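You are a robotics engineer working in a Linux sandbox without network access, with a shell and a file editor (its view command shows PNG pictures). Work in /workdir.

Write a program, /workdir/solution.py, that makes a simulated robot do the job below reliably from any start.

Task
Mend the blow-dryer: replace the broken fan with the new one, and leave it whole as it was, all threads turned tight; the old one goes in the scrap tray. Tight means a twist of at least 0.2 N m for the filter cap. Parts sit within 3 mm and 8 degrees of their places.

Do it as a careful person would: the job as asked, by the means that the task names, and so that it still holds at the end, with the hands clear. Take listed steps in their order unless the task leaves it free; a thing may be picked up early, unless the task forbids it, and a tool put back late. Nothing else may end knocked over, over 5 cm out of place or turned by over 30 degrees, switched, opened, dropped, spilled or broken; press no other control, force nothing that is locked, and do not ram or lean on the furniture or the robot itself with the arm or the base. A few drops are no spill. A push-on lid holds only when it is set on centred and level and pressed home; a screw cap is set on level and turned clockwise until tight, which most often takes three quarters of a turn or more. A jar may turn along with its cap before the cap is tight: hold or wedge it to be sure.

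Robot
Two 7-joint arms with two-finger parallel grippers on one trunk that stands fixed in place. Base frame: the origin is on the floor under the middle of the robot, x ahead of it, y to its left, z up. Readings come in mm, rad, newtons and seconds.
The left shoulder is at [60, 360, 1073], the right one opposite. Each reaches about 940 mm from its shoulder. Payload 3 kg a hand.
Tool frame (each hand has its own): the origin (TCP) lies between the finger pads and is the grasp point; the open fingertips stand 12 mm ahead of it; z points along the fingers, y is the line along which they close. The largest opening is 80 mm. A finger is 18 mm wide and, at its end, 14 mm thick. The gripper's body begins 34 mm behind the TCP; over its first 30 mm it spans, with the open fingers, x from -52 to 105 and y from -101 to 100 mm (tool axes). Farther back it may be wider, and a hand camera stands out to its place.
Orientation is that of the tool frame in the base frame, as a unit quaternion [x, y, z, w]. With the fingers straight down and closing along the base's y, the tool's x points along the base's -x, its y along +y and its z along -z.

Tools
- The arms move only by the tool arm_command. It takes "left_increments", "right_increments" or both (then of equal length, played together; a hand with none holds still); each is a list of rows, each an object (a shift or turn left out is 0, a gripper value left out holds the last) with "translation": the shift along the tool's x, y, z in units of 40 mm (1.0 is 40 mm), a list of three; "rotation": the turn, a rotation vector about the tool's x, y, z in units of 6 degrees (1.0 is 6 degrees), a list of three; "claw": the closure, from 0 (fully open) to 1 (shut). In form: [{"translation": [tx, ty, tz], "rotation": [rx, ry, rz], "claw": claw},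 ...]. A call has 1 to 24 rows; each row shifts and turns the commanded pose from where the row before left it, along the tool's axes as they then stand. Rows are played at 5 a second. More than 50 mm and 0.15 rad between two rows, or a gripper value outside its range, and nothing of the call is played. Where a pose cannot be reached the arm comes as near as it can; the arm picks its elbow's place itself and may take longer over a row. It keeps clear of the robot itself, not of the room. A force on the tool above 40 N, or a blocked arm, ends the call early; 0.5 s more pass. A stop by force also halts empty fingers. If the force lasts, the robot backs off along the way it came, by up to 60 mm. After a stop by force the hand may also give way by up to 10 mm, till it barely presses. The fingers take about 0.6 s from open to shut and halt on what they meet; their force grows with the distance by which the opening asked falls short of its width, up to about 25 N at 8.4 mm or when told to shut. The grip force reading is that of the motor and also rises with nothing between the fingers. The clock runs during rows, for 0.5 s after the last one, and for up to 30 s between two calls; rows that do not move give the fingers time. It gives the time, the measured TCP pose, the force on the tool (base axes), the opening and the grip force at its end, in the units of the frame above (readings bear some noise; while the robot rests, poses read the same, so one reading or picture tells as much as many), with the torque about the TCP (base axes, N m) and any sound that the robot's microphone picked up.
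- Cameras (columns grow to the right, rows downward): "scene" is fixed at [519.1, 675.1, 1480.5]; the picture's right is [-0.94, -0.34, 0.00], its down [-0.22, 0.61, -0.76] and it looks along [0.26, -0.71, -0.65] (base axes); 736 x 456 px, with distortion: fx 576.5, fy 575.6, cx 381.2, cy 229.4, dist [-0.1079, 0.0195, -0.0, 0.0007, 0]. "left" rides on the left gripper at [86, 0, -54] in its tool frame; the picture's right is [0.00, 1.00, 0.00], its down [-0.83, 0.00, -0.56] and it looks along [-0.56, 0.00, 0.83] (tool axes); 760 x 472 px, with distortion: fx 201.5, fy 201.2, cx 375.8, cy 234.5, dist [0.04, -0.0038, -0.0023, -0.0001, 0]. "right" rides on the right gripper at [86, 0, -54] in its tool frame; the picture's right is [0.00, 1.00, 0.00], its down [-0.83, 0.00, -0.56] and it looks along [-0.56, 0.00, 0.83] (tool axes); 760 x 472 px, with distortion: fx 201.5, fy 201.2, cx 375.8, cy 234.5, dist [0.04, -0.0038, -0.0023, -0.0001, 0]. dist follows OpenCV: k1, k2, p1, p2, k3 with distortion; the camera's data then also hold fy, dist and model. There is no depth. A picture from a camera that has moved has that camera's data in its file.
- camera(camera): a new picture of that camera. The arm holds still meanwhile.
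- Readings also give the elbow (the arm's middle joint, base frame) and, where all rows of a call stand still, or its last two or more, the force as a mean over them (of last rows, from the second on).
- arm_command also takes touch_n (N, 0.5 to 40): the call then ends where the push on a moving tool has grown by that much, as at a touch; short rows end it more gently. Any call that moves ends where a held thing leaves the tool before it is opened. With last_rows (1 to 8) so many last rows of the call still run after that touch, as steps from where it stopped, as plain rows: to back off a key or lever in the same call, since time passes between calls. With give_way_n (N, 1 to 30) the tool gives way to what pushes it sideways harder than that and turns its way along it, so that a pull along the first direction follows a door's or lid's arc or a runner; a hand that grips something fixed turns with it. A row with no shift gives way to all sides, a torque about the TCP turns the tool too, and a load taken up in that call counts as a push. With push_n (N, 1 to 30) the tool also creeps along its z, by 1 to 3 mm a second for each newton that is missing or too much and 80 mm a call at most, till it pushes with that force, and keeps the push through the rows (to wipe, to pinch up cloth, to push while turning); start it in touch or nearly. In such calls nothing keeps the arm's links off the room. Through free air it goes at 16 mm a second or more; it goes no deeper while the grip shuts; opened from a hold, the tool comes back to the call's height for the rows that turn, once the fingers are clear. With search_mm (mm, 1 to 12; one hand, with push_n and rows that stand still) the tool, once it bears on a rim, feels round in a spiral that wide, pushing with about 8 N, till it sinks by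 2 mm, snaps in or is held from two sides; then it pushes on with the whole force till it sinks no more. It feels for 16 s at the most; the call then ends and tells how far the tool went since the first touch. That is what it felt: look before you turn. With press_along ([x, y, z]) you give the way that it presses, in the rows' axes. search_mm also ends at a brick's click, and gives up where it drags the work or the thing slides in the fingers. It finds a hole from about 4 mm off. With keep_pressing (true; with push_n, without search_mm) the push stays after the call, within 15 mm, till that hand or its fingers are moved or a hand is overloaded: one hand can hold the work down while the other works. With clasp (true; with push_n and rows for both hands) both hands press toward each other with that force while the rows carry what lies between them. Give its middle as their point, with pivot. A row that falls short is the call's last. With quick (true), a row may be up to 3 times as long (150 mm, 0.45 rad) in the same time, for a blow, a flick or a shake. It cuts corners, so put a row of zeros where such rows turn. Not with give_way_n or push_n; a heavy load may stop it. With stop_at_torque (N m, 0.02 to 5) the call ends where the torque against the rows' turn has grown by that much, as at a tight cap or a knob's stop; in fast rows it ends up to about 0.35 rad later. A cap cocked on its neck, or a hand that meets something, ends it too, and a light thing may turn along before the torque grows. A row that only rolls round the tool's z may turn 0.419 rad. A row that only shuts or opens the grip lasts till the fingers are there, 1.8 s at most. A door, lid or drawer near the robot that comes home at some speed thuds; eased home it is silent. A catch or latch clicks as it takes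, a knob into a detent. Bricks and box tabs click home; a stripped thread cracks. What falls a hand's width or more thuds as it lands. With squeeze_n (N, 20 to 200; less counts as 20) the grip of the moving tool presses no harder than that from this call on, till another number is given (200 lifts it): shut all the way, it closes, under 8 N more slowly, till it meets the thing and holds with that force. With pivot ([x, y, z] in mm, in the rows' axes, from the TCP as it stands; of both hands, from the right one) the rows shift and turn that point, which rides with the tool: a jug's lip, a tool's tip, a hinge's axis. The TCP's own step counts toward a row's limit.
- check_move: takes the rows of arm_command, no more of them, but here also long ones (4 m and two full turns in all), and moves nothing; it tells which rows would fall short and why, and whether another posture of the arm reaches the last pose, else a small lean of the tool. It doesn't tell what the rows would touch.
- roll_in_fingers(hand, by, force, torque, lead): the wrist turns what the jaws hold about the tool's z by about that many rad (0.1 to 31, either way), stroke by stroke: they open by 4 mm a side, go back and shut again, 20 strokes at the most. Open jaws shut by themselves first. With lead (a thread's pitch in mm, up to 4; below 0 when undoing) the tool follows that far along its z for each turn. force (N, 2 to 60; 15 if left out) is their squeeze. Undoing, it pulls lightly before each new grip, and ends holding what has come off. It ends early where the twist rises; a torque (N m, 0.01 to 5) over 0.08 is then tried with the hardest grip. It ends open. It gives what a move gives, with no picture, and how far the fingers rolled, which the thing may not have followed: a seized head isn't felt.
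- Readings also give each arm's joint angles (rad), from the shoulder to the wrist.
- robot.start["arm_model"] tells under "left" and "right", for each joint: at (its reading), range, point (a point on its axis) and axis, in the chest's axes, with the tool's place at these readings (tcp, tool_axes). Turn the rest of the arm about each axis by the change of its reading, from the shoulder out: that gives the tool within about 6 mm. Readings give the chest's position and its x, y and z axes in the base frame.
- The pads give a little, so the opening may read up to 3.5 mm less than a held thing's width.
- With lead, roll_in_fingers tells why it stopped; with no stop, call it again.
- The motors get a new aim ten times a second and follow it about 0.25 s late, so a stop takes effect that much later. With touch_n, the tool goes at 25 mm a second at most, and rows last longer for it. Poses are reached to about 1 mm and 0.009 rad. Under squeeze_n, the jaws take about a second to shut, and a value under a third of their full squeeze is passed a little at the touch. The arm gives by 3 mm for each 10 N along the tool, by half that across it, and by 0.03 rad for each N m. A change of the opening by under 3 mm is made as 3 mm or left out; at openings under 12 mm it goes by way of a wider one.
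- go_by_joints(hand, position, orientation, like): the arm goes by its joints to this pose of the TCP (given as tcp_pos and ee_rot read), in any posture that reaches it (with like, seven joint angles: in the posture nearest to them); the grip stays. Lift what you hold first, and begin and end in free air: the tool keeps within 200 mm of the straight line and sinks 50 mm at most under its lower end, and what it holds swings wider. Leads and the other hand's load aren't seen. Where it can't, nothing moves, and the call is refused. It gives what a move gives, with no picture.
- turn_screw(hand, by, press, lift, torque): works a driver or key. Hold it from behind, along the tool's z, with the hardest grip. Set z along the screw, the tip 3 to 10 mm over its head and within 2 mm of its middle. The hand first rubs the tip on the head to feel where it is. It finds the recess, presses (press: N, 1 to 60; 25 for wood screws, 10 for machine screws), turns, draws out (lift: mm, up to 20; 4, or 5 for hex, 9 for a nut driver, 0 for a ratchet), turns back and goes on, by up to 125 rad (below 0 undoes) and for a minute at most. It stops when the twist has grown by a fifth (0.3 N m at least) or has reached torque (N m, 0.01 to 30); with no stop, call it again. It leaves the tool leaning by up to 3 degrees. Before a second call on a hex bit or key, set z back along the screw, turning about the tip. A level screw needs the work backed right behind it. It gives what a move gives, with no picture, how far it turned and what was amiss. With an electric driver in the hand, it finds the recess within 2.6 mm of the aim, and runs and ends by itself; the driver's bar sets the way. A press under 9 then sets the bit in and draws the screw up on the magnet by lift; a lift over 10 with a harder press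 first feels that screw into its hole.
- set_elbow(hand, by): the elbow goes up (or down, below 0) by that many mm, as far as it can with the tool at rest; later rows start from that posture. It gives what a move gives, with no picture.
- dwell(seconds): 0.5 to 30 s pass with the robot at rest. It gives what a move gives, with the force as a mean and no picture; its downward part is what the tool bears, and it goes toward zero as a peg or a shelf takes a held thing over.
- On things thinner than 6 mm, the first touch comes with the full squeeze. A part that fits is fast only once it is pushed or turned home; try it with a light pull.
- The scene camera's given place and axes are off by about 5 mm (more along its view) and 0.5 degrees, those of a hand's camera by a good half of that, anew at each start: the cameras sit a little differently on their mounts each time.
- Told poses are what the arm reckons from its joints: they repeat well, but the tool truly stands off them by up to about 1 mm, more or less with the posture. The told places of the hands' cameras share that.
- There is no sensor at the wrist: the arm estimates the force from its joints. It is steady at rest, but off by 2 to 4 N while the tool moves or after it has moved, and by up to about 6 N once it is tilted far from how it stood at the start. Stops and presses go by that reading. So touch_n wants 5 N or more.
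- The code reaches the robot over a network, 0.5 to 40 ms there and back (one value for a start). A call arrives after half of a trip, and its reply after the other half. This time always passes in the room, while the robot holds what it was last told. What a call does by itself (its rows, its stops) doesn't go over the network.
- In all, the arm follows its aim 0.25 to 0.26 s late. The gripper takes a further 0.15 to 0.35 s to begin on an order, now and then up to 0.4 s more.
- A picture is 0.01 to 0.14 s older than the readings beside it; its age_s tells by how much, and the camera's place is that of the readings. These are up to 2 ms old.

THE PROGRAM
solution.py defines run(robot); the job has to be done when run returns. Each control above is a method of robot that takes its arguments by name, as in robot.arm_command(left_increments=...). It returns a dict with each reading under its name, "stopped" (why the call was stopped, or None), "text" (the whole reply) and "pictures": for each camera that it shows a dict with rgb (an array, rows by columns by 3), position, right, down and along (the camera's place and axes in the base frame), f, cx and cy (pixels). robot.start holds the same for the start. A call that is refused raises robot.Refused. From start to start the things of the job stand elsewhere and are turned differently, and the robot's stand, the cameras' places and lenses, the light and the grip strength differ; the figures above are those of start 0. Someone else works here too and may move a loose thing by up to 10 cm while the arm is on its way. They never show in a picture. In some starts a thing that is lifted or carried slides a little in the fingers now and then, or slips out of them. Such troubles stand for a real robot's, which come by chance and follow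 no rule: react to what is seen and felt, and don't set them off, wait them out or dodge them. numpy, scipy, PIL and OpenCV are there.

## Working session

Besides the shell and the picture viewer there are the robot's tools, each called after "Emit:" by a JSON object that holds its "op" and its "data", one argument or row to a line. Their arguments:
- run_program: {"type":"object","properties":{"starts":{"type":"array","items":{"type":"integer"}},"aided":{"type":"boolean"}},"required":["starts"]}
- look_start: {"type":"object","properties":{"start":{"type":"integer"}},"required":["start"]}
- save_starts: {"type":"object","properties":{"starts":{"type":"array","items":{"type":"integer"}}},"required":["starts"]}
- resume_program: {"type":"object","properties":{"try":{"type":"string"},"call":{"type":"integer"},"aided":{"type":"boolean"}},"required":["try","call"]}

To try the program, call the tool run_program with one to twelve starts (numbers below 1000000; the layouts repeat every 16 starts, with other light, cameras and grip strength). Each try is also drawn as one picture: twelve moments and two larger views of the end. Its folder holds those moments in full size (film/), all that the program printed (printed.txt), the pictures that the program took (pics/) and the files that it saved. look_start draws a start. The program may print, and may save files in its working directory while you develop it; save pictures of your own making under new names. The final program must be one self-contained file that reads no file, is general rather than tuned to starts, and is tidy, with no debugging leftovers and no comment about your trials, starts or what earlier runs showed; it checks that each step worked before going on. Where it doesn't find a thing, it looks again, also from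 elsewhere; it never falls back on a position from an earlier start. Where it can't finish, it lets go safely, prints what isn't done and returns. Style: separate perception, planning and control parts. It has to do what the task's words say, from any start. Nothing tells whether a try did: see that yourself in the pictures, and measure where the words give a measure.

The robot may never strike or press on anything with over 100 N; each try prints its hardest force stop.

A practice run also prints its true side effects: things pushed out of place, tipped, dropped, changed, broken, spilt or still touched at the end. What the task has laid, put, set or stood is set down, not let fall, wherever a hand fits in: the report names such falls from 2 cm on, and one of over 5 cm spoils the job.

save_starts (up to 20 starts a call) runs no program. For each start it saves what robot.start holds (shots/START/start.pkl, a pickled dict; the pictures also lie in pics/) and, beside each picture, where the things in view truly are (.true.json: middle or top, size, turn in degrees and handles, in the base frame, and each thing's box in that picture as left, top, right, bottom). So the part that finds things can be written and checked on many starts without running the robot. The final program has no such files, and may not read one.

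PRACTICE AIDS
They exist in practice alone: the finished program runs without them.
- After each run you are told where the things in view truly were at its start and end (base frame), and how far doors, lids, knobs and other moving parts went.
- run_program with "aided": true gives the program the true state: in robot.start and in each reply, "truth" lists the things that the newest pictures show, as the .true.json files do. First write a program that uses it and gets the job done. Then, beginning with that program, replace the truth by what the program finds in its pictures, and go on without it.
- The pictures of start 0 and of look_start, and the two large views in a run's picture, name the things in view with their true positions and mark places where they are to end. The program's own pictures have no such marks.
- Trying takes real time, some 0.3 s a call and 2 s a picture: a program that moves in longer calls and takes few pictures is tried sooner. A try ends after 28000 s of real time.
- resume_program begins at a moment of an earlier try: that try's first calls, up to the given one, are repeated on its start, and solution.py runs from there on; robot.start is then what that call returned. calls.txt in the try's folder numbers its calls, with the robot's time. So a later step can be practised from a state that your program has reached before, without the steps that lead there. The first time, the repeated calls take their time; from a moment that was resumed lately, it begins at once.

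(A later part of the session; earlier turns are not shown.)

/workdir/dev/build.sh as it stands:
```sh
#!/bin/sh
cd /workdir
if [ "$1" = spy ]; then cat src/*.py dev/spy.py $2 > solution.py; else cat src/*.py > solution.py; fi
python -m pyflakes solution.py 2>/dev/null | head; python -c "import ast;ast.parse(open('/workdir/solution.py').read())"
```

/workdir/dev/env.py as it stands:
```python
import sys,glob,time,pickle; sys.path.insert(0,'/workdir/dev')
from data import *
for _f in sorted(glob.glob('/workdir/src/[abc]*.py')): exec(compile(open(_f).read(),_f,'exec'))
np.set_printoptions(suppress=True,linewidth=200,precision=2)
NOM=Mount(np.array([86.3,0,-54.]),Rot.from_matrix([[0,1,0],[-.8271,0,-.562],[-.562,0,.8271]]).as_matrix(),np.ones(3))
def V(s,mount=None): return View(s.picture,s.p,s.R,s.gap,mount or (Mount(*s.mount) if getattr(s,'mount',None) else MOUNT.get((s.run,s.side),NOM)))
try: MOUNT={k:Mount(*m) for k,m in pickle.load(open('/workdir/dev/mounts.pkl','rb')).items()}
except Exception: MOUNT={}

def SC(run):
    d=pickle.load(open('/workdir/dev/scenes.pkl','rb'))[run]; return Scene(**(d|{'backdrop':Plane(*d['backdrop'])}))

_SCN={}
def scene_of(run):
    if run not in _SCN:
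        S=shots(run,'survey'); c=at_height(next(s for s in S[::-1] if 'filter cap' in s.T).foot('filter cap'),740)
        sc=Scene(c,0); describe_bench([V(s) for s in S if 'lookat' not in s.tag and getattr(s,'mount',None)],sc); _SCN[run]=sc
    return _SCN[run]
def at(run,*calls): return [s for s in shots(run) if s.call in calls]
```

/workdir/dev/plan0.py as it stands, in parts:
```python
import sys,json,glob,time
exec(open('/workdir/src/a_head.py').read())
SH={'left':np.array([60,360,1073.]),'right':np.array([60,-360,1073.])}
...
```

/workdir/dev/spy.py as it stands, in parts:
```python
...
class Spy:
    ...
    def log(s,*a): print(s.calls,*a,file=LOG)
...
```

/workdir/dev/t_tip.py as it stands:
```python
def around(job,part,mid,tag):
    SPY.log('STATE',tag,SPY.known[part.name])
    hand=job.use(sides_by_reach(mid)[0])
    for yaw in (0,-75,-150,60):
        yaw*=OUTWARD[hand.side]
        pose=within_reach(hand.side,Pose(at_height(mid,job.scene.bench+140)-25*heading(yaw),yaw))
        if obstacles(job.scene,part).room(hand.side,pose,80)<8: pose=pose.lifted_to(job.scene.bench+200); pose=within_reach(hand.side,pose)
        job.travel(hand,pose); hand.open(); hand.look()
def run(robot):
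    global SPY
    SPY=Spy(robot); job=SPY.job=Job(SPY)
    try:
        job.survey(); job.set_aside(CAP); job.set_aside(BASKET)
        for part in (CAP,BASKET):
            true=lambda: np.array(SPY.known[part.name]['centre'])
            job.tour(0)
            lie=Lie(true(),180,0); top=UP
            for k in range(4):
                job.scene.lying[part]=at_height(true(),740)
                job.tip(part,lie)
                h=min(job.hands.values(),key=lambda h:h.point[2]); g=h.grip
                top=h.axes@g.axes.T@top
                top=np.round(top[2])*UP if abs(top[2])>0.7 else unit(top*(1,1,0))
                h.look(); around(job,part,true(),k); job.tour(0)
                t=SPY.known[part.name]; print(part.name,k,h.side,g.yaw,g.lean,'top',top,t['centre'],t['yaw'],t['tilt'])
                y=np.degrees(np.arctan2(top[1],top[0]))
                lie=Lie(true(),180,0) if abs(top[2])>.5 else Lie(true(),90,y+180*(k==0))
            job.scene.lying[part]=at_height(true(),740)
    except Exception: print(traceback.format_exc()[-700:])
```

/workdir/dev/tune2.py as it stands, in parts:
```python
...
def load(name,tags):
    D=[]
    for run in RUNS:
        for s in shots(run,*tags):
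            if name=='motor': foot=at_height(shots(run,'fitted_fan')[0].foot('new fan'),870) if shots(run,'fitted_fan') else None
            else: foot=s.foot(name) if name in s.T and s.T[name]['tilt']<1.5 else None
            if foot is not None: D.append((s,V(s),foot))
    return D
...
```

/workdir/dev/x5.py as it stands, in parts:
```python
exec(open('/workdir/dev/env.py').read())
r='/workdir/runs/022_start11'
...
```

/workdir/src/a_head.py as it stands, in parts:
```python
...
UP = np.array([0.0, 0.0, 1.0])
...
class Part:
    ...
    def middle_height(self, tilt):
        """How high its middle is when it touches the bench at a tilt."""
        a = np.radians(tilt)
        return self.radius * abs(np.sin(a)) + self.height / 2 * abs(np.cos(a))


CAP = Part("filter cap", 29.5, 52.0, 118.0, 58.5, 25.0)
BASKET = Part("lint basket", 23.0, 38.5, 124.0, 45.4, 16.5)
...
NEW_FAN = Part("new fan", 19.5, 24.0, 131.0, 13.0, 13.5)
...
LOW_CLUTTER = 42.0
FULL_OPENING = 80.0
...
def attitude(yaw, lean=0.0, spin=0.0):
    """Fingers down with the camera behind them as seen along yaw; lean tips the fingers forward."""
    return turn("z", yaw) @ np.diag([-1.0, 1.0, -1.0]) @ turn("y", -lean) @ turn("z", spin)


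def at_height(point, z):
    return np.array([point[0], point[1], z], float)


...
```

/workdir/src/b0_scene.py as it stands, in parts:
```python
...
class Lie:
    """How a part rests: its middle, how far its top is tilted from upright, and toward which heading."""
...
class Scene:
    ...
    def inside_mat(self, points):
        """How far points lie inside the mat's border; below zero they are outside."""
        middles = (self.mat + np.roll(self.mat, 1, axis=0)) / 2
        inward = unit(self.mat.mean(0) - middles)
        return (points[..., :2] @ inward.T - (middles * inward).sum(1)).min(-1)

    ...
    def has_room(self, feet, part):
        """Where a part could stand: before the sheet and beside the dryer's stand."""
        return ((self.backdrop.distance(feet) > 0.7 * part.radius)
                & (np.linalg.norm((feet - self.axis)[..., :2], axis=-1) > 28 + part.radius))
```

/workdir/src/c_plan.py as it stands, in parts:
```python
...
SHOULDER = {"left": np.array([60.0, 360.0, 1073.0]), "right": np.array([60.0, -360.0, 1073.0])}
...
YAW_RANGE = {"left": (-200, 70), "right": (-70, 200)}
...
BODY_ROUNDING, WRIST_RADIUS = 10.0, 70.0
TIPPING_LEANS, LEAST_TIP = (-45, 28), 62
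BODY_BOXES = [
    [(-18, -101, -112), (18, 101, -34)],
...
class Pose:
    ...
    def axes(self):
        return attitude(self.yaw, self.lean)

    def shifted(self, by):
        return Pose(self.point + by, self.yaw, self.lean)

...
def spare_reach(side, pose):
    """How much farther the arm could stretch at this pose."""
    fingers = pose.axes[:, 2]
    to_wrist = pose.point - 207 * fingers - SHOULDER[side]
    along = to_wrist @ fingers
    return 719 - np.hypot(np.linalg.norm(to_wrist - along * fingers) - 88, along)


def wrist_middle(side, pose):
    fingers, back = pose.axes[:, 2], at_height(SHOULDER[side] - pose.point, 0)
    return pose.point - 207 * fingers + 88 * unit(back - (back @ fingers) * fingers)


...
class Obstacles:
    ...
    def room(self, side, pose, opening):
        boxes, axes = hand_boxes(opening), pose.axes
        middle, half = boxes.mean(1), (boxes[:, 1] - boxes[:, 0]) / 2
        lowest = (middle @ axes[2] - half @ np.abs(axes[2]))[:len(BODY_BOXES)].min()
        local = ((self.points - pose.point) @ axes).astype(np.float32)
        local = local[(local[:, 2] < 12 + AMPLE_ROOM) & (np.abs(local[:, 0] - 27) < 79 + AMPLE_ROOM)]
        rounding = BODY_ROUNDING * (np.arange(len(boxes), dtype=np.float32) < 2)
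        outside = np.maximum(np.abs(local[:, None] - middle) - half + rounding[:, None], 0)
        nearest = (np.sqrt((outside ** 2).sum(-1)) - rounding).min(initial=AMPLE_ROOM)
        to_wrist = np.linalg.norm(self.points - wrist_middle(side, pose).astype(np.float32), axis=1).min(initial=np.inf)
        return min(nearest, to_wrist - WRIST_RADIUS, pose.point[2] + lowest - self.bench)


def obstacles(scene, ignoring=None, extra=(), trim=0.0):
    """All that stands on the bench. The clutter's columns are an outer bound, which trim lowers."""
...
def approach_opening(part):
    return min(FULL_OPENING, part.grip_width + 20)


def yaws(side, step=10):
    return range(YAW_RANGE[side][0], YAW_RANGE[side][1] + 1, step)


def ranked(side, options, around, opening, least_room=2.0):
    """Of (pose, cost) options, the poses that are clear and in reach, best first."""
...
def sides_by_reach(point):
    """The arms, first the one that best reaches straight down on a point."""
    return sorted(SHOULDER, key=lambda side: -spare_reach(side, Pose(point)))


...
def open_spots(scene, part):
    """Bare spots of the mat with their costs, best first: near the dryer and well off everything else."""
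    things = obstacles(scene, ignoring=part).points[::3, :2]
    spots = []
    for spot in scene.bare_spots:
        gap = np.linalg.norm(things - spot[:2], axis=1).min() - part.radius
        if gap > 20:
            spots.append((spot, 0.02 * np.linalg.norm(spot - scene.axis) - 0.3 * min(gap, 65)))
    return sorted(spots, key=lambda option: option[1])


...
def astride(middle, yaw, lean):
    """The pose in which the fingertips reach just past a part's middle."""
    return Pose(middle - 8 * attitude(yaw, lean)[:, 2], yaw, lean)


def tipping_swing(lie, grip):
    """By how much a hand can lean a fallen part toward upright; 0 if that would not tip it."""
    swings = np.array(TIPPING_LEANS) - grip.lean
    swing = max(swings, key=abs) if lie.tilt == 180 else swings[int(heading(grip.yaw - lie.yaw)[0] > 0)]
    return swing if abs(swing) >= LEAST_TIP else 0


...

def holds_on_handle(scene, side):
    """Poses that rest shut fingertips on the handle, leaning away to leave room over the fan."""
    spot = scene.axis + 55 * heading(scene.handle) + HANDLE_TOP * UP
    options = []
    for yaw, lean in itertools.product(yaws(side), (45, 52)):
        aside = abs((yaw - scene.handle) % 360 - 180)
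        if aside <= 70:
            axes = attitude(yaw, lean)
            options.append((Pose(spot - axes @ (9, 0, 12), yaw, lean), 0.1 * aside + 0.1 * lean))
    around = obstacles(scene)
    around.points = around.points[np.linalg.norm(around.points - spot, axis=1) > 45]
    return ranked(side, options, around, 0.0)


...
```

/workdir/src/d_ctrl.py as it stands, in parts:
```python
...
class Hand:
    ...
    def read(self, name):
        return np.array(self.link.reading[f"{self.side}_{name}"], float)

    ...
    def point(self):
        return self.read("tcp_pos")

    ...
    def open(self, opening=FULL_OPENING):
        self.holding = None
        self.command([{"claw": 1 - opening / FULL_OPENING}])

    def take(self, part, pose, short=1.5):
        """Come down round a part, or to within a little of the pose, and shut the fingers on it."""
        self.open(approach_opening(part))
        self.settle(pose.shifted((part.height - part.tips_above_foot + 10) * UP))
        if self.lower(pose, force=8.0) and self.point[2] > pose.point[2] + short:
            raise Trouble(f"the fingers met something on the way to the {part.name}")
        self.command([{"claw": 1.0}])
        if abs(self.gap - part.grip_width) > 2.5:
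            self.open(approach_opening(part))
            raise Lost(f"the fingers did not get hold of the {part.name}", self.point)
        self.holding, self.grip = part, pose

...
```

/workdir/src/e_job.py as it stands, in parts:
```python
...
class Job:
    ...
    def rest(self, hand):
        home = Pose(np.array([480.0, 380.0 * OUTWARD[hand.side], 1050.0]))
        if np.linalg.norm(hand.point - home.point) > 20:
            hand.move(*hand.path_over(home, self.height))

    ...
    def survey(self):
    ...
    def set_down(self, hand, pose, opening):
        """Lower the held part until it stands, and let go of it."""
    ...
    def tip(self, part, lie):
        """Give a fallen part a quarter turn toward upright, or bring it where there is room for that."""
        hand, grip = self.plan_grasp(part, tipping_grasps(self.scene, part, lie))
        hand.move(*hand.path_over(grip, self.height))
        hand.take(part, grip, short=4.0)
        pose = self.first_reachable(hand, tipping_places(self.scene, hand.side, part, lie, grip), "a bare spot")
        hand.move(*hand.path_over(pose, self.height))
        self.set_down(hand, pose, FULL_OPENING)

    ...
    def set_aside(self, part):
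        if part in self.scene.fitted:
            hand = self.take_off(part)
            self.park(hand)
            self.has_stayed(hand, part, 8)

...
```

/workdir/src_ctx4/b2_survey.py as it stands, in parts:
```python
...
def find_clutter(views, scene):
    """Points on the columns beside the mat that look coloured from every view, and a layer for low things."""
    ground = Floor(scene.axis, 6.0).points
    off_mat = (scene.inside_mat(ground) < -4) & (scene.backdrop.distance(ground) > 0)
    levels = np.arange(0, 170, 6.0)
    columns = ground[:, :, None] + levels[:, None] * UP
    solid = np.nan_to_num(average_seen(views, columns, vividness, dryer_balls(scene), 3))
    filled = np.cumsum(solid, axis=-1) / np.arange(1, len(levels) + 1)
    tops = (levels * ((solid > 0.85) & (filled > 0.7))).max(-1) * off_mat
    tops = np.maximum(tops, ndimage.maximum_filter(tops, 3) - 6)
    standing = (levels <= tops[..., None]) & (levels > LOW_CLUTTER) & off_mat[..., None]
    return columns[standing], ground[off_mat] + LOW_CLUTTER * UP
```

View /workdir/dev/v.png

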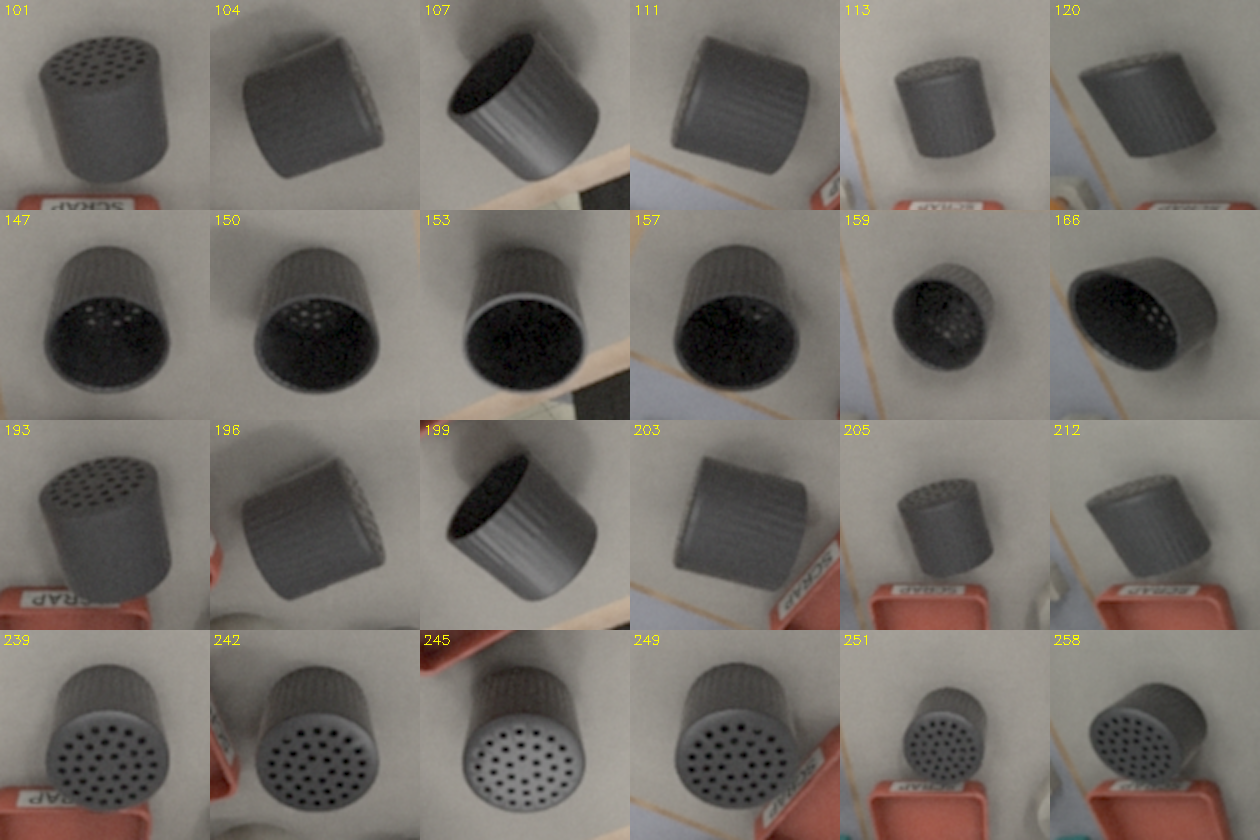

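```bash
cd /workdir/dev; cat > fal2.py <<'EOF'
from env import *
D=pickle.load(open('scenes.pkl','rb'))
for run in list(D)[:16]:
    sc=SC(run); around=obstacles(sc,CAP); t=time.time()
    spots=open_spots(sc,CAP); out=[]
    for side in SHOULDER:
        n={l:set() for l in (-45,28)}
        for i,(spot,c) in enumerate(spots[::3]):
            for yaw in yaws(side,15):
                for l in n:
                    p=astride(spot+33*UP,yaw,l)
                    if spare_reach(side,p.shifted(50*UP))>10 and around.room(side,p,80)>6: n[l].add((i,yaw))
        both=n[-45]&n[28]
        out.append(f"{side} {len(n[-45])} {len(n[28])} both {len(both)} yaws {sorted({y for _,y in both})}")
    print(run[-7:],sc.axis[:2].round(),len(spots),*out,'%.0fs'%(time.time()-t))
EOF
python fal2.py
```

```text
_start1 [728.  12.] 246 left 201 104 both 1 yaws [-155] right 251 104 both 0 yaws [] 12s
_start2 [728.  61.] 257 left 210 115 both 2 yaws [-155, -95] right 199 95 both 0 yaws [] 12s
_start3 [778.  11.] 167 left 102 60 both 0 yaws [] right 135 51 both 0 yaws [] 7s
_start4 [728. -39.] 211 left 147 84 both 0 yaws [] right 216 88 both 0 yaws [] 10s
_start5 [776.  63.] 197 left 155 82 both 1 yaws [-155] right 156 76 both 0 yaws [] 8s
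_start6 [730.  11.] 233 left 178 95 both 0 yaws [] right 222 84 both 0 yaws [] 11s
_start7 [729.  11.] 253 left 190 104 both 1 yaws [-155] right 198 107 both 0 yaws [] 12s
_start8 [728.  12.] 186 left 141 73 both 0 yaws [] right 181 78 both 0 yaws [] 9s
_start9 [729.  12.] 185 left 141 62 both 1 yaws [-155] right 130 75 both 0 yaws [] 8s
start10 [778. -89.] 179 left 81 32 both 0 yaws [] right 150 75 both 0 yaws [] 7s
start11 [728.  62.] 160 left 63 84 both 1 yaws [-170] right 99 77 both 4 yaws [155] 6s
start12 [778.  62.] 202 left 159 102 both 1 yaws [-155] right 139 62 both 0 yaws [] 8s
start13 [779. 111.] 197 left 188 72 both 2 yaws [-95] right 153 54 both 0 yaws [] 8s
```

```bash
cd /workdir; python - <<'EOF'
def sub(path,old,new,count=1):
    s=open(path).read(); assert s.count(old)>=1,(path,old); open(path,'w').write(s.replace(old,new) if count==0 else s.replace(old,new,count))
J='src/e_job.py'; C='src/d_ctrl.py'; P='src/c_plan.py'; S='src/b0_scene.py'; A='src/a_head.py'
sub(P,"TIPPING_LEANS, LEAST_TIP = (-45, 28), 62\n","TIPPING_LEANS, LEAST_TIP = range(-55, 36, 10), 65\n")
sub(P,"""        to_wrist = np.linalg.norm(self.points - wrist_middle(side, pose).astype(np.float32), axis=1).min(initial=np.inf)
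""","""        wrist = wrist_middle(side, pose).astype(np.float32)
        to_wrist = np.linalg.norm(self.points - wrist, axis=1).min(initial=wrist[2] - self.bench)
""")
s=open(P).read()
i=s.index('def tipping_swing'); j=s.index('def holds_on_handle')
s=s[:i]+'''def tipped(lie, grip, lean):
    """How many degrees nearer to upright a gripped part is when the hand goes to another lean."""
    top = attitude(grip.yaw, lean) @ grip.axes.T @ lie.axes[:, 2]
    return lie.tilt - np.degrees(np.arccos(np.clip(top[2], -1, 1)))


def tipping_grasps(scene, part, lie):
    """Lists of ways for an arm to take a fallen part across its axis, first those from which it can be tipped."""
    in_line = lie.yaw + np.arange(-540, 541, 15 if lie.tilt == 180 else 180)
    for must_tip, trim, least_room in ((True, 0, 4), (False, 0, 4), (False, 30, 0)):
        for side in sides_by_reach(lie.middle):
            options = []
            for yaw, lean in itertools.product(in_line, TIPPING_LEANS):
                grip = astride(lie.middle, yaw, lean)
                gain = max(tipped(lie, grip, other) for other in TIPPING_LEANS[1:-1])
                if YAW_RANGE[side][0] <= yaw <= YAW_RANGE[side][1] and (gain >= LEAST_TIP or not must_tip):
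                    options.append((grip, -0.2 * gain if must_tip else 0.2 * abs(lean)))
            yield side, ranked(side, options, obstacles(scene, part, trim=trim), FULL_OPENING, least_room)


def tipping_places(scene, side, part, lie, grip):
    """Poses that set a fallen part on the mat tipped toward upright, or else with its top toward the robot."""
    options = []
    for (spot, cost), yaw, lean in itertools.product(open_spots(scene, part)[::6], yaws(side, 20), TIPPING_LEANS):
        gain = tipped(lie, grip, lean)
        if gain >= LEAST_TIP or lean == grip.lean:
            top = attitude(yaw, lean) @ grip.axes.T @ lie.axes[:, 2]
            pose = astride(spot + part.middle_height(lie.tilt - gain) * UP, yaw, lean)
            options.append((pose, cost - 0.4 * gain + 10 * top[0]))
    return ranked(side, options, obstacles(scene, ignoring=part), FULL_OPENING, least_room=6.0)


'''+s[j:]
open(P,'w').write(s)
EOF
cat > dev/fal3.py <<'EOF'
from env import *
D=pickle.load(open('scenes.pkl','rb')); rng=np.random.default_rng(int(sys.argv[1]))
for run in list(D)[:16]:
    sc=SC(run); part=[CAP,BASKET][rng.random()<.3]; t=time.time()
    while True:
        f=sc.axis+(rng.uniform(-190,90),rng.uniform(-200,200),0)
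        if sc.has_room(f,part) and np.linalg.norm(obstacles(sc,part).points[:,:2]-f[:2],axis=1).min()>part.radius+3: break
    tilt=rng.choice([90,90,180]); lie=Lie(f+part.middle_height(tilt)*UP,tilt,rng.uniform(-180,180)); out=[f'{part.name[:4]} {(f-sc.axis)[:2].round()} {tilt} {lie.yaw:.0f}:']
    for k in range(6):
        sc.lying[part]=at_height(lie.middle,sc.bench)
        side,g=next(((s,p[0]) for s,p in tipping_grasps(sc,part,lie) if p),(None,None))
        if g is None: out.append('NO GRASP'); break
        P=tipping_places(sc,side,part,lie,g)
        if not P: out.append('NO PLACE'); break
        p=P[0]; top=p.axes@g.axes.T@lie.axes[:,2]; tl=90*round(np.degrees(np.arccos(np.clip(top[2],-1,1)))/90)
        out.append(f'{side[0]}({g.yaw:.0f},{g.lean})>({p.yaw},{p.lean})@{(p.point-sc.axis)[:2].round().astype(int)}={tl}')
        lie=Lie(at_height(p.point+8*p.axes[:,2],sc.bench+part.middle_height(tl)),tl,np.degrees(np.arctan2(top[1],top[0])))
        if tl==0: break
    print(run[-7:],*out,'%.0fs'%(time.time()-t))
EOF
cd dev; python fal3.py 0 & python fal3.py 1 > /tmp/o1; wait; cat /tmp/o1
```

```text
_start1 filt [-141.  145.] 90 -72: l(-72,-5)>(-200,-5)@[-101  -60]=90 r(-20,5)>(-10,5)@[-91 100]=90 l(-190,-45)>(-160,25)@[-97 121]=0 8s
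_start2 filt [-152.   89.] 90 9: l(-171,25)>(-180,-45)@[-106   90]=0 4s
_start3 filt [-54. 156.] 90 -51: l(-51,-5)>(-180,-5)@[-111  -90]=90 r(0,-5)>(-10,-5)@[-99  60]=90 l(-10,-5)>(0,-5)@[-109   50]=90 l(0,-5)>(0,-5)@[-109   50]=90 l(0,-5)>(0,-5)@[-109   50]=90 l(0,-5)>(0,-5)@[-109   50]=90 8s
_start4 filt [-100.   38.] 180 -58: r(-58,25)>(-50,-45)@[-106 -104]=90 r(130,-45)>(-70,25)@[-101   63]=0 8s
_start5 filt [-123.  151.] 90 -59: l(-59,-15)>(-180,-15)@[-92 100]=90 l(-180,-45)>(-80,25)@[-101 -117]=0 5s
_start6 lint [-64. 119.] 90 -97: l(-97,15)>(-180,15)@[-108 -110]=90 r(0,-5)>(-10,-5)@[-89  90]=90 l(-190,-45)>(-100,25)@[-109 -107]=0 9s
_start7 lint [ -77. -121.] 180 29: r(149,-45)>(170,25)@[-107 -121]=90 r(-10,5)>(-10,5)@[-91  90]=90 l(-190,-45)>(-100,25)@[-109 -117]=0 11s
_start8 lint [ 74. -54.] 90 -142: NO GRASP 0s
_start9 filt [ 70. -24.] 90 -0: NO GRASP 0s
start10 filt [ 76. -16.] 180 93: NO GRASP 3s
start11 filt [-42. 114.] 90 84: NO GRASP 0s
start12 filt [-125.  121.] 90 152: l(-28,-5)>(0,-5)@[-89 100]=90 l(-180,-45)>(-100,25)@[-109   63]=0 5s
start13 lint [-46. 172.] 90 123: l(-57,-5)>(0,-5)@[-99  80]=90 l(0,-5)>(0,-5)@[-99  80]=90 l(0,-5)>(0,-5)@[-99  80]=90 l(0,-5)>(0,-5)@[-99  80]=90 l(0,-5)>(0,-5)@[-99  80]=90 l(0,-5)>(0,-5)@[-99  80]=90 10s
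_start1 filt [-71. 131.] 90 18: l(-162,-5)>(0,-5)@[-89 100]=90 l(-180,-45)>(-160,25)@[-97 121]=0 6s
_start2 lint [-98. 115.] 90 -71: l(-71,-5)>(-160,-5)@[-101  100]=90 l(-160,-5)>(-160,-5)@[-101  100]=90 l(-160,-5)>(-160,-5)@[-101  100]=90 l(-160,-5)>(-160,-5)@[-101  100]=90 l(-160,-5)>(-160,-5)@[-101  100]=90 l(-160,-5)>(-160,-5)@[-101  100]=90 13s
_start3 filt [-152.  -39.] 180 -86: r(154,35)>(-30,-45)@[-105 -113]=90 r(-30,-5)>(-10,-5)@[-99  60]=90 l(-10,-5)>(0,-5)@[-109   50]=90 l(0,-5)>(0,-5)@[-109   50]=90 l(0,-5)>(0,-5)@[-109   50]=90 l(0,-5)>(0,-5)@[-109   50]=90 11s
_start4 filt [-111.   -6.] 90 173: r(-7,5)>(-10,5)@[-101   60]=90 l(-10,-5)>(-40,-5)@[-69 130]=90 r(140,-45)>(-70,25)@[-101   63]=0 7s
_start5 filt [-112. -136.] 90 6: r(186,25)>(-70,-45)@[-98 -85]=0 2s
_start6 lint [-15. 111.] 180 41: l(-19,25)>(-160,-45)@[-75  98]=90 l(-160,-35)>(-160,-35)@[-94  88]=90 l(-160,-15)>(0,-15)@[-98 100]=90 l(0,-5)>(0,-5)@[-89  90]=90 l(-180,-45)>(-100,25)@[-109 -107]=0 14s
_start7 filt [-10. 141.] 90 -86: l(-86,15)>(-160,15)@[-108 -119]=90 r(20,-5)>(-10,-5)@[-89 100]=90 l(-190,-45)>(-100,25)@[-109 -117]=0 9s
_start8 filt [  21. -141.] 90 115: r(-65,-5)>(10,-5)@[-99 -60]=90 r(10,-5)>(10,-5)@[-99 -60]=90 r(10,-5)>(10,-5)@[-99 -60]=90 r(10,-5)>(10,-5)@[-99 -60]=90 r(10,-5)>(10,-5)@[-99 -60]=90 r(10,-5)>(10,-5)@[-99 -60]=90 9s
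_start9 filt [  30. -123.] 90 -111: r(69,-5)>(-10,-5)@[-89 110]=90 l(-190,-45)>(-160,25)@[-107  121]=0 5s
start10 lint [-130.   56.] 180 110: r(200,25)>(-50,-45)@[ -96 -104]=90 r(-50,-35)>(-50,-35)@[ -97 -104]=90 r(-50,-35)>(-50,-35)@[ -97 -104]=90 r(-50,-35)>(-50,-35)@[ -97 -104]=90 r(-50,-35)>(-50,-35)@[ -97 -104]=90 r(-50,-35)>(-50,-35)@[ -97 -104]=90 11s
start11 filt [ -1. 168.] 180 139: l(-86,-5)>(-160,-5)@[ -31 -120]=180 r(5,25)>(-30,-45)@[ -85 -123]=90 r(150,-45)>(190,25)@[ -87 -119]=0 7s
start12 filt [-121.  107.] 180 -104: l(-149,25)>(40,-45)@[-126  114]=90 l(40,-25)>(0,-25)@[-107  100]=90 l(-180,-5)>(-160,-5)@[-101   90]=90 l(-160,-5)>(-160,-5)@[-101   90]=90 l(-160,-5)>(-160,-5)@[-101   90]=90 l(-160,-5)>(-160,-5)@[-101   90]=90 11s
start13 filt [-144.  -50.] 180 69: r(159,25)>(-70,-55)@[-98 -66]=90 l(-70,-35)>(40,-35)@[-116  103]=90 l(-140,-5)>(-180,-5)@[-101  -90]=90 l(-180,-5)>(-180,-5)@[-101  -90]=90 l(-180,-5)>(-180,-5)@[-101  -90]=90 l(-180,-5)>(-180,-5)@[-101  -90]=90 10s
```

```bash
cd /workdir; python - <<'EOF'
def sub(path,old,new,count=1):
    s=open(path).read(); assert s.count(old)>=1,(path,old); open(path,'w').write(s.replace(old,new) if count==0 else s.replace(old,new,count))
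P='src/c_plan.py'
sub('src/b2_survey.py','''    return columns[standing], ground[off_mat] + LOW_CLUTTER * UP''','''    beside = (ground[..., 1] < scene.mat[:, 1].min()) | (ground[..., 1] > scene.mat[:, 1].max())
    return columns[standing], ground[off_mat & beside] + LOW_CLUTTER * UP''')
s=open(P).read()
i=s.index('def tipped'); j=s.index('def holds_on_handle')
s=s[:i]+'''def carried_top(lie, grip, yaw, lean):
    """Where the top of a gripped part points once the hand has turned to another yaw and lean."""
    return attitude(yaw, lean) @ grip.axes.T @ lie.axes[:, 2]


def tipped(lie, grip, lean):
    """How many degrees nearer to upright a gripped part is once the hand is at another lean."""
    return lie.tilt - np.degrees(np.arccos(np.clip(carried_top(lie, grip, 0, lean)[2], -1, 1)))


def grips_across(side, lie, must_tip):
    """Grips across the axis of a fallen part, with their costs."""
    options = []
    for yaw in lie.yaw + np.arange(-540, 541, 15 if lie.tilt == 180 else 180):
        for lean in TIPPING_LEANS if YAW_RANGE[side][0] <= yaw <= YAW_RANGE[side][1] else ():
            grip = astride(lie.middle, yaw, lean)
            gain = max(tipped(lie, grip, other) for other in (TIPPING_LEANS[1], TIPPING_LEANS[-2]))
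            if gain >= LEAST_TIP or not must_tip:
                options.append((grip, -0.2 * gain if must_tip else 0.2 * abs(lean)))
    return options


def tipping_grasps(scene, part, lie):
    """Lists of ways for an arm to take a fallen part, first those from which it can be tipped."""
    for must_tip, trim, least_room in ((True, 0, 4), (False, 0, 4), (False, 30, 0)):
        for side in sides_by_reach(lie.middle):
            around = obstacles(scene, part, trim=trim)
            yield side, ranked(side, grips_across(side, lie, must_tip), around, FULL_OPENING, least_room)


def tipping_places(scene, side, part, lie, grip):
    """Poses that set a fallen part on the mat, tipped toward upright if they can, and where it can be tipped on."""
    around, options = obstacles(scene, ignoring=part), []
    for (spot, cost), yaw, lean in itertools.product(open_spots(scene, part)[::6], yaws(side, 20), TIPPING_LEANS):
        gain = tipped(lie, grip, lean)
        if gain >= LEAST_TIP or lean == grip.lean:
            pose = astride(spot + part.middle_height(lie.tilt - gain) * UP, yaw, lean)
            options.append((pose, cost - 0.4 * gain + 0.02 * abs(yaw - grip.yaw)))

    def leads_on(pose):
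        top = carried_top(lie, grip, pose.yaw, pose.lean)
        tilt = 180 if top[2] < -0.7 else 90
        middle = at_height(pose.point + ASTRIDE * pose.axes[:, 2], scene.bench + part.middle_height(tilt))
        after = Lie(middle, tilt, np.degrees(np.arctan2(top[1], top[0])))
        return top[2] > 0.7 or any(ranked(arm, grips_across(arm, after, True), around, FULL_OPENING, 8) for arm in SHOULDER)

    poses = ranked(side, options, around, FULL_OPENING, least_room=6.0)
    return list(itertools.islice(filter(leads_on, poses), 8)) + poses


'''+s[j:]
s=s.replace("return Pose(middle - 8 * attitude","return Pose(middle - ASTRIDE * attitude").replace("TIPPING_LEANS, LEAST_TIP = range(-55, 36, 10), 65","TIPPING_LEANS, LEAST_TIP, ASTRIDE = range(-55, 36, 10), 65, 8.0")
open(P,'w').write(s)
sub('dev/env.py',"d=pickle.load(open('/workdir/dev/scenes.pkl','rb'))[run]; return","d=pickle.load(open('/workdir/dev/scenes.pkl','rb'))[run]; L=d['low_clutter']; d['low_clutter']=L[(L[:,1]<d['mat'][:,1].min())|(L[:,1]>d['mat'][:,1].max())]; return")
EOF
cd dev; python fal3.py 0 & python fal3.py 1 > /tmp/o1; wait; cat /tmp/o1
```

```text
_start1 filt [-185.  125.] 90 38: l(38,-45)>(40,25)@[-133   -2]=0 4s
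_start2 filt [  14. -130.] 180 131: r(86,-5)>(90,-5)@[-120   71]=180 l(-196,-45)>(-100,35)@[-149   25]=90 l(-100,-55)>(-80,25)@[-131   23]=0 13s
_start3 filt [-106.  -31.] 90 -135: r(45,25)>(110,-55)@[-132    6]=0 2s
_start4 filt [ -81. -146.] 90 80: l(-100,25)>(-100,-55)@[-131   -6]=0 3s
_start5 filt [-103.   -6.] 180 156: l(-189,-45)>(-60,35)@[-122  -96]=90 r(-60,-45)>(-50,25)@[-132  -17]=0 6s
_start6 filt [-80. 156.] 180 -98: l(-128,-55)>(-140,25)@[-147    2]=90 l(-140,-55)>(-80,25)@[-131   23]=0 10s
_start7 filt [-166.  133.] 90 -94: l(-94,-55)>(-80,25)@[-131   23]=0 6s
_start8 filt [-174.  -66.] 180 -126: r(-66,-45)>(-70,35)@[-132  -86]=90 r(-70,-45)>(-70,25)@[-131    3]=0 8s
_start9 filt [-175.  -38.] 180 -147: r(-57,-45)>(-50,35)@[-123  -76]=90 r(-50,-55)>(-50,25)@[-132    3]=0 8s
start10 filt [-106.   69.] 90 -108: r(72,-25)>(70,-25)@[-149   53]=90 r(70,25)>(90,-55)@[-130   37]=0 5s
start11 filt [ -88. -158.] 90 154: r(-26,5)>(-30,5)@[-141 -120]=90 r(150,-55)>(150,15)@[   2 -121]=0 5s
start12 filt [-71.  48.] 90 178: l(-182,-55)>(-160,25)@[-127  111]=0 4s
start13 filt [-61. 103.] 90 11: l(-169,-25)>(-180,-25)@[-123 -110]=90 l(-180,25)>(-180,-55)@[-137    0]=0 5s
_start1 filt [-71. 131.] 90 18: l(-162,-5)>(-160,-5)@[-141   40]=90 l(-160,25)>(-160,-55)@[-136   -2]=0 6s
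_start2 lint [-98. 115.] 90 -71: l(-71,-5)>(-100,-5)@[-110  -61]=90 l(-100,-45)>(-100,25)@[-149   33]=0 7s
_start3 filt [-152.  -39.] 180 -86: r(-56,25)>(-70,-55)@[-138  -56]=90 r(110,-55)>(90,25)@[-140  -53]=0 6s
_start4 filt [-111.   -6.] 90 173: r(173,-55)>(90,25)@[-140  -43]=0 5s
_start5 filt [-112. -136.] 90 6: r(186,25)>(190,-55)@[-136  -21]=0 2s
_start6 lint [-15. 111.] 180 41: l(-19,25)>(-80,-45)@[-139  -36]=90 r(100,-45)>(90,25)@[-130  -43]=0 8s
_start7 filt [-179.   11.] 180 -158: l(-188,-45)>(-80,35)@[-151  -35]=90 r(100,25)>(110,-55)@[-132    6]=0 8s
_start8 filt [-117.  136.] 90 3: l(-177,-5)>(-160,-5)@[-141   50]=90 l(-160,25)>(-160,-55)@[-136   -2]=0 4s
_start9 filt [  21. -141.] 90 66: r(66,-5)>(70,-5)@[-130  -89]=90 l(-110,25)>(-120,-55)@[-133   -6]=0 4s
start10 filt [-136.  121.] 180 -111: l(-141,-45)>(-120,35)@[-148   54]=90 r(60,25)>(90,-55)@[-130   37]=0 5s
start11 lint [ 44. -87.] 90 50: r(50,25)>(10,25)@[-123 -111]=90 r(190,25)>(130,-45)@[-134 -126]=0 4s
start12 filt [-55. 158.] 90 -28: l(-28,5)>(-60,5)@[-140  -69]=90 r(-60,-45)>(-50,25)@[-112   73]=0 4s
start13 filt [-183.   69.] 90 118: l(-62,25)>(-100,-55)@[-131   -6]=0 3s
```

```bash
cd /workdir; python - <<'EOF'
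def sub(path,old,new,count=1):
    s=open(path).read(); assert s.count(old)>=1,(path,old); open(path,'w').write(s.replace(old,new) if count==0 else s.replace(old,new,count))
P='src/c_plan.py'; J='src/e_job.py'
sub(P,"gap = np.linalg.norm(things - spot[:2], axis=1).min() - part.radius","gap = min(np.linalg.norm(things - spot[:2], axis=1).min(), scene.inside_mat(spot) + 4) - part.radius")
sub(P,"""            options.append((pose, cost - 0.4 * gain + 0.02 * abs(yaw - grip.yaw)))""","""            rolls_off = abs(carried_top(lie, grip, yaw, lean)[1])
            options.append((pose, cost - 0.4 * gain + 8 * rolls_off + 0.02 * abs(yaw - grip.yaw)))""")
sub(J,"self.set_down(hand, pose, FULL_OPENING)","self.set_down(hand, pose, 2 * part.radius + 9)")
C='src/d_ctrl.py'
sub(C,'''    def take(self, part, pose, short=1.5):
        """Come down round a part, or to within a little of the pose, and shut the fingers on it."""
        self.open(approach_opening(part))
''','''    def take(self, part, pose, fallen=False):
        """Come down round a part and shut the fingers on it; a fallen one is taken across its whole width."""
        width, leeway = (2 * part.radius - 1, 4.0) if fallen else (part.grip_width, 2.0)
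        opening = min(width + 20, FULL_OPENING)
        self.open(opening)
''')
sub(C,"pose.point[2] + short:","pose.point[2] + leeway:")
sub(C,'''        if abs(self.gap - part.grip_width) > 2.5:
            self.open(approach_opening(part))''','''        if abs(self.gap - width) > leeway + 0.5:
            self.open(opening)''')
sub(J,"hand.take(part, grip, short=4.0)","hand.take(part, grip, fallen=True)")
s=open('dev/t_tip.py').read()
s=s.replace("job.survey(); job.set_aside(CAP); job.set_aside(BASKET)\n        for part in (CAP,BASKET):","job.survey(); job.set_aside(CAP); job.set_aside(BASKET)\n        for part in (BASKET,NEW_FAN):")
s=s.replace("""            lie=Lie(true(),180,0); top=UP
            for k in range(4):""","""            lie=Lie(true(),180,0); top=UP; over=True
            for k in range(7):""")
s=s.replace("""                lie=Lie(true(),180,0) if abs(top[2])>.5 else Lie(true(),90,y+180*(k==0))""","""                if top[2]<-.5: over=False
                if top[2]>.5 and not over: break
                lie=Lie(true(),180,0) if abs(top[2])>.5 else Lie(true(),90,y+180*over)""")
s=s.replace("SPY.log('STATE',tag,","SPY.log('STATE',tag,").replace("around(job,part,true(),k)","around(job,part,true(),top)")
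open('dev/t_tip.py','w').write(s)
EOF
dev/build.sh spy dev/t_tip.py
```

```text
(no output)
```

Emit:
{"op": "run_program", "data": {
  "starts": [26,29],
  "aided": true
}}

```text
start 26: the program ran to its end; ended at 369 s after 221 calls; force stops 0; side effects: none; picture: runs/027_start26/film.png
truly, at the start (base frame, mm): new fan middle [687.0, -10.0, 752.0], turned -83.0 degrees; filter cap middle [778.0, -88.0, 884.0], turned -25.0 degrees; scrap tray top [808.0, -218.0, 744.0], turned -90.0 degrees; little pot middle [663.0, -356.0, 753.0], turned -90.0 degrees; little funnel middle [753.0, -316.0, 762.0], turned -90.0 degrees; square lotion bottle middle [758.0, -383.0, 779.0], turned -82.0 degrees; cord inlet middle [646.0, 155.0, 750.0], turned -90.0 degrees; little pot middle [663.0, -436.0, 753.0], turned -90.0 degrees; capacitor middle [638.0, 235.0, 750.0], turned -90.0 degrees; blow-dryer body middle [800.0, -42.0, 813.0], turned -25.0 degrees; square shampoo bottle middle [838.0, -316.0, 779.0], turned -82.0 degrees; scrap tray middle [808.0, -218.0, 753.0], turned -90.0 degrees; top shell middle [780.0, 198.0, 763.0], turned -90.0 degrees; switch block middle [646.0, 306.0, 750.0], turned -90.0 degrees; square spray bottle middle [838.0, -383.0, 779.0], turned -82.0 degrees
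truly, at the end (base frame, mm): lint basket middle [704.0, 93.0, 759.0], turned 42.0 degrees; new fan middle [687.0, -10.0, 752.0], turned -83.0 degrees; filter cap middle [678.0, -148.0, 766.0], turned 154.0 degrees; broken fan middle [778.0, -89.0, 883.0], turned -25.0 degrees; scrap tray top [808.0, -218.0, 744.0], turned -90.0 degrees; cord inlet middle [646.0, 155.0, 750.0], turned -90.0 degrees; blow-dryer body middle [799.0, -43.0, 813.0], turned -25.0 degrees; capacitor middle [638.0, 235.0, 750.0], turned -90.0 degrees; top shell middle [780.0, 198.0, 763.0], turned -90.0 degrees; switch block middle [646.0, 306.0, 750.0], turned -90.0 degrees; cold shot button middle [716.0, 306.0, 750.0], turned -90.0 degrees; scrap tray middle [808.0, -218.0, 753.0], turned -90.0 degrees; little pot middle [663.0, -356.0, 753.0], turned -90.0 degrees; little pot middle [663.0, -436.0, 753.0], turned -90.0 degrees; dryer repair leaflet middle [992.0, -79.0, 873.0], turned -91.0 degrees; bottom shell middle [740.0, 393.0, 771.0], turned -90.0 degrees
lint basket 0 right 60 5 top [0. 0. 1.] [649.0, 53.0, 759.0] 26.0 0
lint basket 1 left -105 -45 top [0. 0. 1.] [648.0, 52.0, 759.0] 30.0 0
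lint basket 2 left -105 -45 top [0. 0. 1.] [648.0, 51.0, 759.0] 35.0 0
Traceback (most recent call last):
  File "solution.py", line 1595, in run
    job.tip(part,lie)
    ~~~~~~~^^^^^^^^^^
  File "solution.py", line 1414, in tip
    hand.take(part, grip, fallen=True)
    ~~~~~~~~~^^^^^^^^^^^^^^^^^^^^^^^^^
  File "solution.py", line 1110, in take
    raise Lost(f"the fingers did not get hold of the {part.name}", self.point)
<run_path>.Lost: the fingers did not get hold of the lint basket

start 29: the program ran to its end; ended at 787 s after 470 calls; force stops 0; side effects: sd fan is still touched; picture: runs/027_start29/film.png
truly, at the start (base frame, mm): lint basket middle [778.0, 112.0, 883.0], turned -25.0 degrees; new fan middle [707.0, 249.0, 752.0], turned -74.0 degrees; filter cap middle [778.0, 112.0, 884.0], turned -25.0 degrees; scrap tray top [808.0, -18.0, 744.0], turned -90.0 degrees; little funnel middle [753.0, -116.0, 762.0], turned -90.0 degrees; square lotion bottle middle [758.0, -183.0, 779.0], turned -82.0 degrees; little pot middle [663.0, -156.0, 753.0], turned -90.0 degrees; square shampoo bottle middle [838.0, -116.0, 779.0], turned -82.0 degrees; little pot middle [663.0, -236.0, 753.0], turned -90.0 degrees; cord inlet middle [646.0, 355.0, 750.0], turned -90.0 degrees; square spray bottle middle [838.0, -183.0, 779.0], turned -82.0 degrees; capacitor middle [638.0, 435.0, 750.0], turned -90.0 degrees; blow-dryer body middle [800.0, 158.0, 813.0], turned -25.0 degrees; scrap tray middle [808.0, -18.0, 753.0], turned -90.0 degrees; switch block middle [646.0, 507.0, 750.0], turned -90.0 degrees; kit caddy middle [788.0, -321.0, 754.0], turned -90.0 degrees
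truly, at the end (base frame, mm): lint basket middle [667.0, 163.0, 759.0], turned -99.0 degrees; new fan middle [646.0, 258.0, 752.0], turned -44.0 degrees; filter cap middle [678.0, 52.0, 766.0], turned -26.0 degrees; broken fan middle [779.0, 113.0, 883.0], turned -25.0 degrees; scrap tray top [808.0, -18.0, 744.0], turned -90.0 degrees; cord inlet middle [646.0, 355.0, 750.0], turned -90.0 degrees; capacitor middle [638.0, 435.0, 750.0], turned -90.0 degrees; blow-dryer body middle [800.0, 159.0, 813.0], turned -25.0 degrees; top shell middle [780.0, 398.0, 763.0], turned -90.0 degrees; switch block middle [646.0, 507.0, 750.0], turned -90.0 degrees; cold shot button middle [716.0, 507.0, 750.0], turned -90.0 degrees; scrap tray middle [808.0, -18.0, 753.0], turned -90.0 degrees; pot lid middle [663.0, -406.0, 746.0], turned -90.0 degrees; bottom shell middle [740.0, 593.0, 771.0], turned -90.0 degrees; dryer repair leaflet middle [986.0, 117.0, 873.0], turned -91.0 degrees; little pot middle [663.0, -236.0, 753.0], turned -90.0 degrees
lint basket 0 left -195 -45 top [0. 0. 1.] [669.0, 162.0, 759.0] -70.0 0
lint basket 1 left -195 -45 top [0. 0. 1.] [668.0, 163.0, 759.0] -74.0 0
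lint basket 2 left -195 -45 top [0. 0. 1.] [667.0, 162.0, 759.0] -76.0 0
lint basket 3 left -195 -45 top [0. 0. 1.] [667.0, 162.0, 759.0] -81.0 0
lint basket 4 left -195 -45 top [0. 0. 1.] [668.0, 162.0, 759.0] -86.0 0
lint basket 5 left -195 -45 top [0. 0. 1.] [668.0, 162.0, 759.0] -98.0 0
lint basket 6 left -195 -45 top [0. 0. 1.] [667.0, 163.0, 759.0] -99.0 0
new fan 0 left 30 25 top [0. 0. 1.] [644.0, 263.0, 752.0] -44.0 0
~~~~~^^^^^^^^^^^^^^^^^^^^^^^^^^^^^^^^^
  File "solution.py", line 1398, in set_down
    hand.touch_down(pose)
    ~~~~~~~~~~~~~~~^^^^^^
  File "solution.py", line 1086, in touch_down
    touched = self.lower(pose.shifted(-10 * UP), step=4.0)
  File "solution.py", line 1080, in lower
    return bool(self.command(self.rows_along([pose], step), touch_n=force))
                ~~~~~~~~~~~~^^^^^^^^^^^^^^^^^^^^^^^^^^^^^^^^^^^^^^^^^^^^^^
  File "solution.py", line 1043, in command
    self.check_hold()
    ~~~~~~~~~~~~~~~^^
  File "solution.py", line 1052, in check_hold
    raise Lost(f"the {part.name} slipped out of the fingers", self.point)
<run_path>.Lost: the new fan slipped out of the fingers
```

```bash
cd /workdir; python - <<'EOF'
P='src/c_plan.py'
s=open(P).read()
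i=s.index('def tipping_places'); j=s.index('def holds_on_handle')
s=s[:i]+'''def leads_on(around, part, lie, grip, pose):
    """Whether a fallen part that is let go at a pose comes to stand upright, or else can be tipped from there."""
    top = carried_top(lie, grip, pose.yaw, pose.lean)
    tilt = 180 if top[2] < -0.7 else 90
    middle = at_height(pose.point + ASTRIDE * pose.axes[:, 2], around.bench + part.middle_height(tilt))
    after = Lie(middle, tilt, np.degrees(np.arctan2(top[1], top[0])))
    return top[2] > 0.7 or any(ranked(side, grips_across(side, after, True), around, FULL_OPENING, 6) for side in SHOULDER)


def tipping_places(scene, side, part, lie, grip):
    """Poses that set a fallen part on the mat: tipped toward upright or else as it is, and not set to roll off."""
    around, spots, poses = obstacles(scene, ignoring=part), open_spots(scene, part), []
    spots = spots[::len(spots) // 25 + 1]
    for leans in ([lean for lean in TIPPING_LEANS if tipped(lie, grip, lean) >= LEAST_TIP], [grip.lean]):
        options = []
        for (spot, cost), yaw, lean in itertools.product(spots, yaws(side, 20), leans):
            gain, across = tipped(lie, grip, lean), abs(carried_top(lie, grip, yaw, lean)[1])
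            pose = astride(spot + part.middle_height(lie.tilt - gain) * UP, yaw, lean)
            options.append((pose, cost - 0.4 * gain + 8 * across + 0.02 * abs(yaw - grip.yaw)))
        clear = ranked(side, options, around, FULL_OPENING, least_room=6.0)
        poses += [*itertools.islice((pose for pose in clear if leads_on(around, part, lie, grip, pose)), 5), *clear[:2]]
    return poses


'''+s[j:]
open(P,'w').write(s)
EOF
grep -n "check:" runs/027_start29/log.txt | head -5 | cut -c1-250
cat > dev/fal4.py <<'EOF'
from env import *
sc=scene_of('/workdir/runs/027_start29'); sc.lying[CAP]=np.array([678,52,740.]); part=BASKET
lie=Lie(np.array([668,163,759.]),180,0); sc.lying[part]=at_height(lie.middle,740)
side,g=next(((s,p[0]) for s,p in tipping_grasps(sc,part,lie) if p)); print(side,g,len(open_spots(sc,part)))
for p in tipping_places(sc,side,part,lie,g): print(p,leads_on(obstacles(sc,part),part,lie,g,p))
EOF
cd dev; python fal4.py
```

```text
left Pose(point=array([662.54, 164.46, 764.66]), yaw=np.int64(-195), lean=-45) 88
Pose(point=array([638.59, 155.33, 775.45]), yaw=-100, lean=25) True
Pose(point=array([641.18, 153.16, 775.45]), yaw=-160, lean=25) True
Pose(point=array([638.59, 145.33, 775.45]), yaw=-100, lean=25) True
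Pose(point=array([638.8 , 146.52, 772.55]), yaw=-100, lean=35) True
Pose(point=array([638.8 , 156.52, 772.55]), yaw=-100, lean=35) True
Pose(point=array([664.62, 162.  , 775.45]), yaw=0, lean=25) False
Pose(point=array([664.82, 163.16, 775.45]), yaw=-20, lean=25) False
Pose(point=array([662.68, 163.93, 764.91]), yaw=-200, lean=-45) True
Pose(point=array([652.68, 173.93, 764.91]), yaw=-200, lean=-45) True
Pose(point=array([652.34, 172.  , 764.91]), yaw=-180, lean=-45) True
Pose(point=array([652.68, 143.93, 764.91]), yaw=-200, lean=-45) True
Pose(point=array([642.68, 163.93, 764.91]), yaw=-200, lean=-45) True
Pose(point=array([662.68, 163.93, 764.91]), yaw=-200, lean=-45) True
Pose(point=array([652.68, 173.93, 764.91]), yaw=-200, lean=-45) True
```

```bash
cd /workdir
sed -i 's/for part in (BASKET,NEW_FAN):/for part in (BASKET,):/' dev/t_tip.py; dev/build.sh spy dev/t_tip.py
```

```text
(no output)
```

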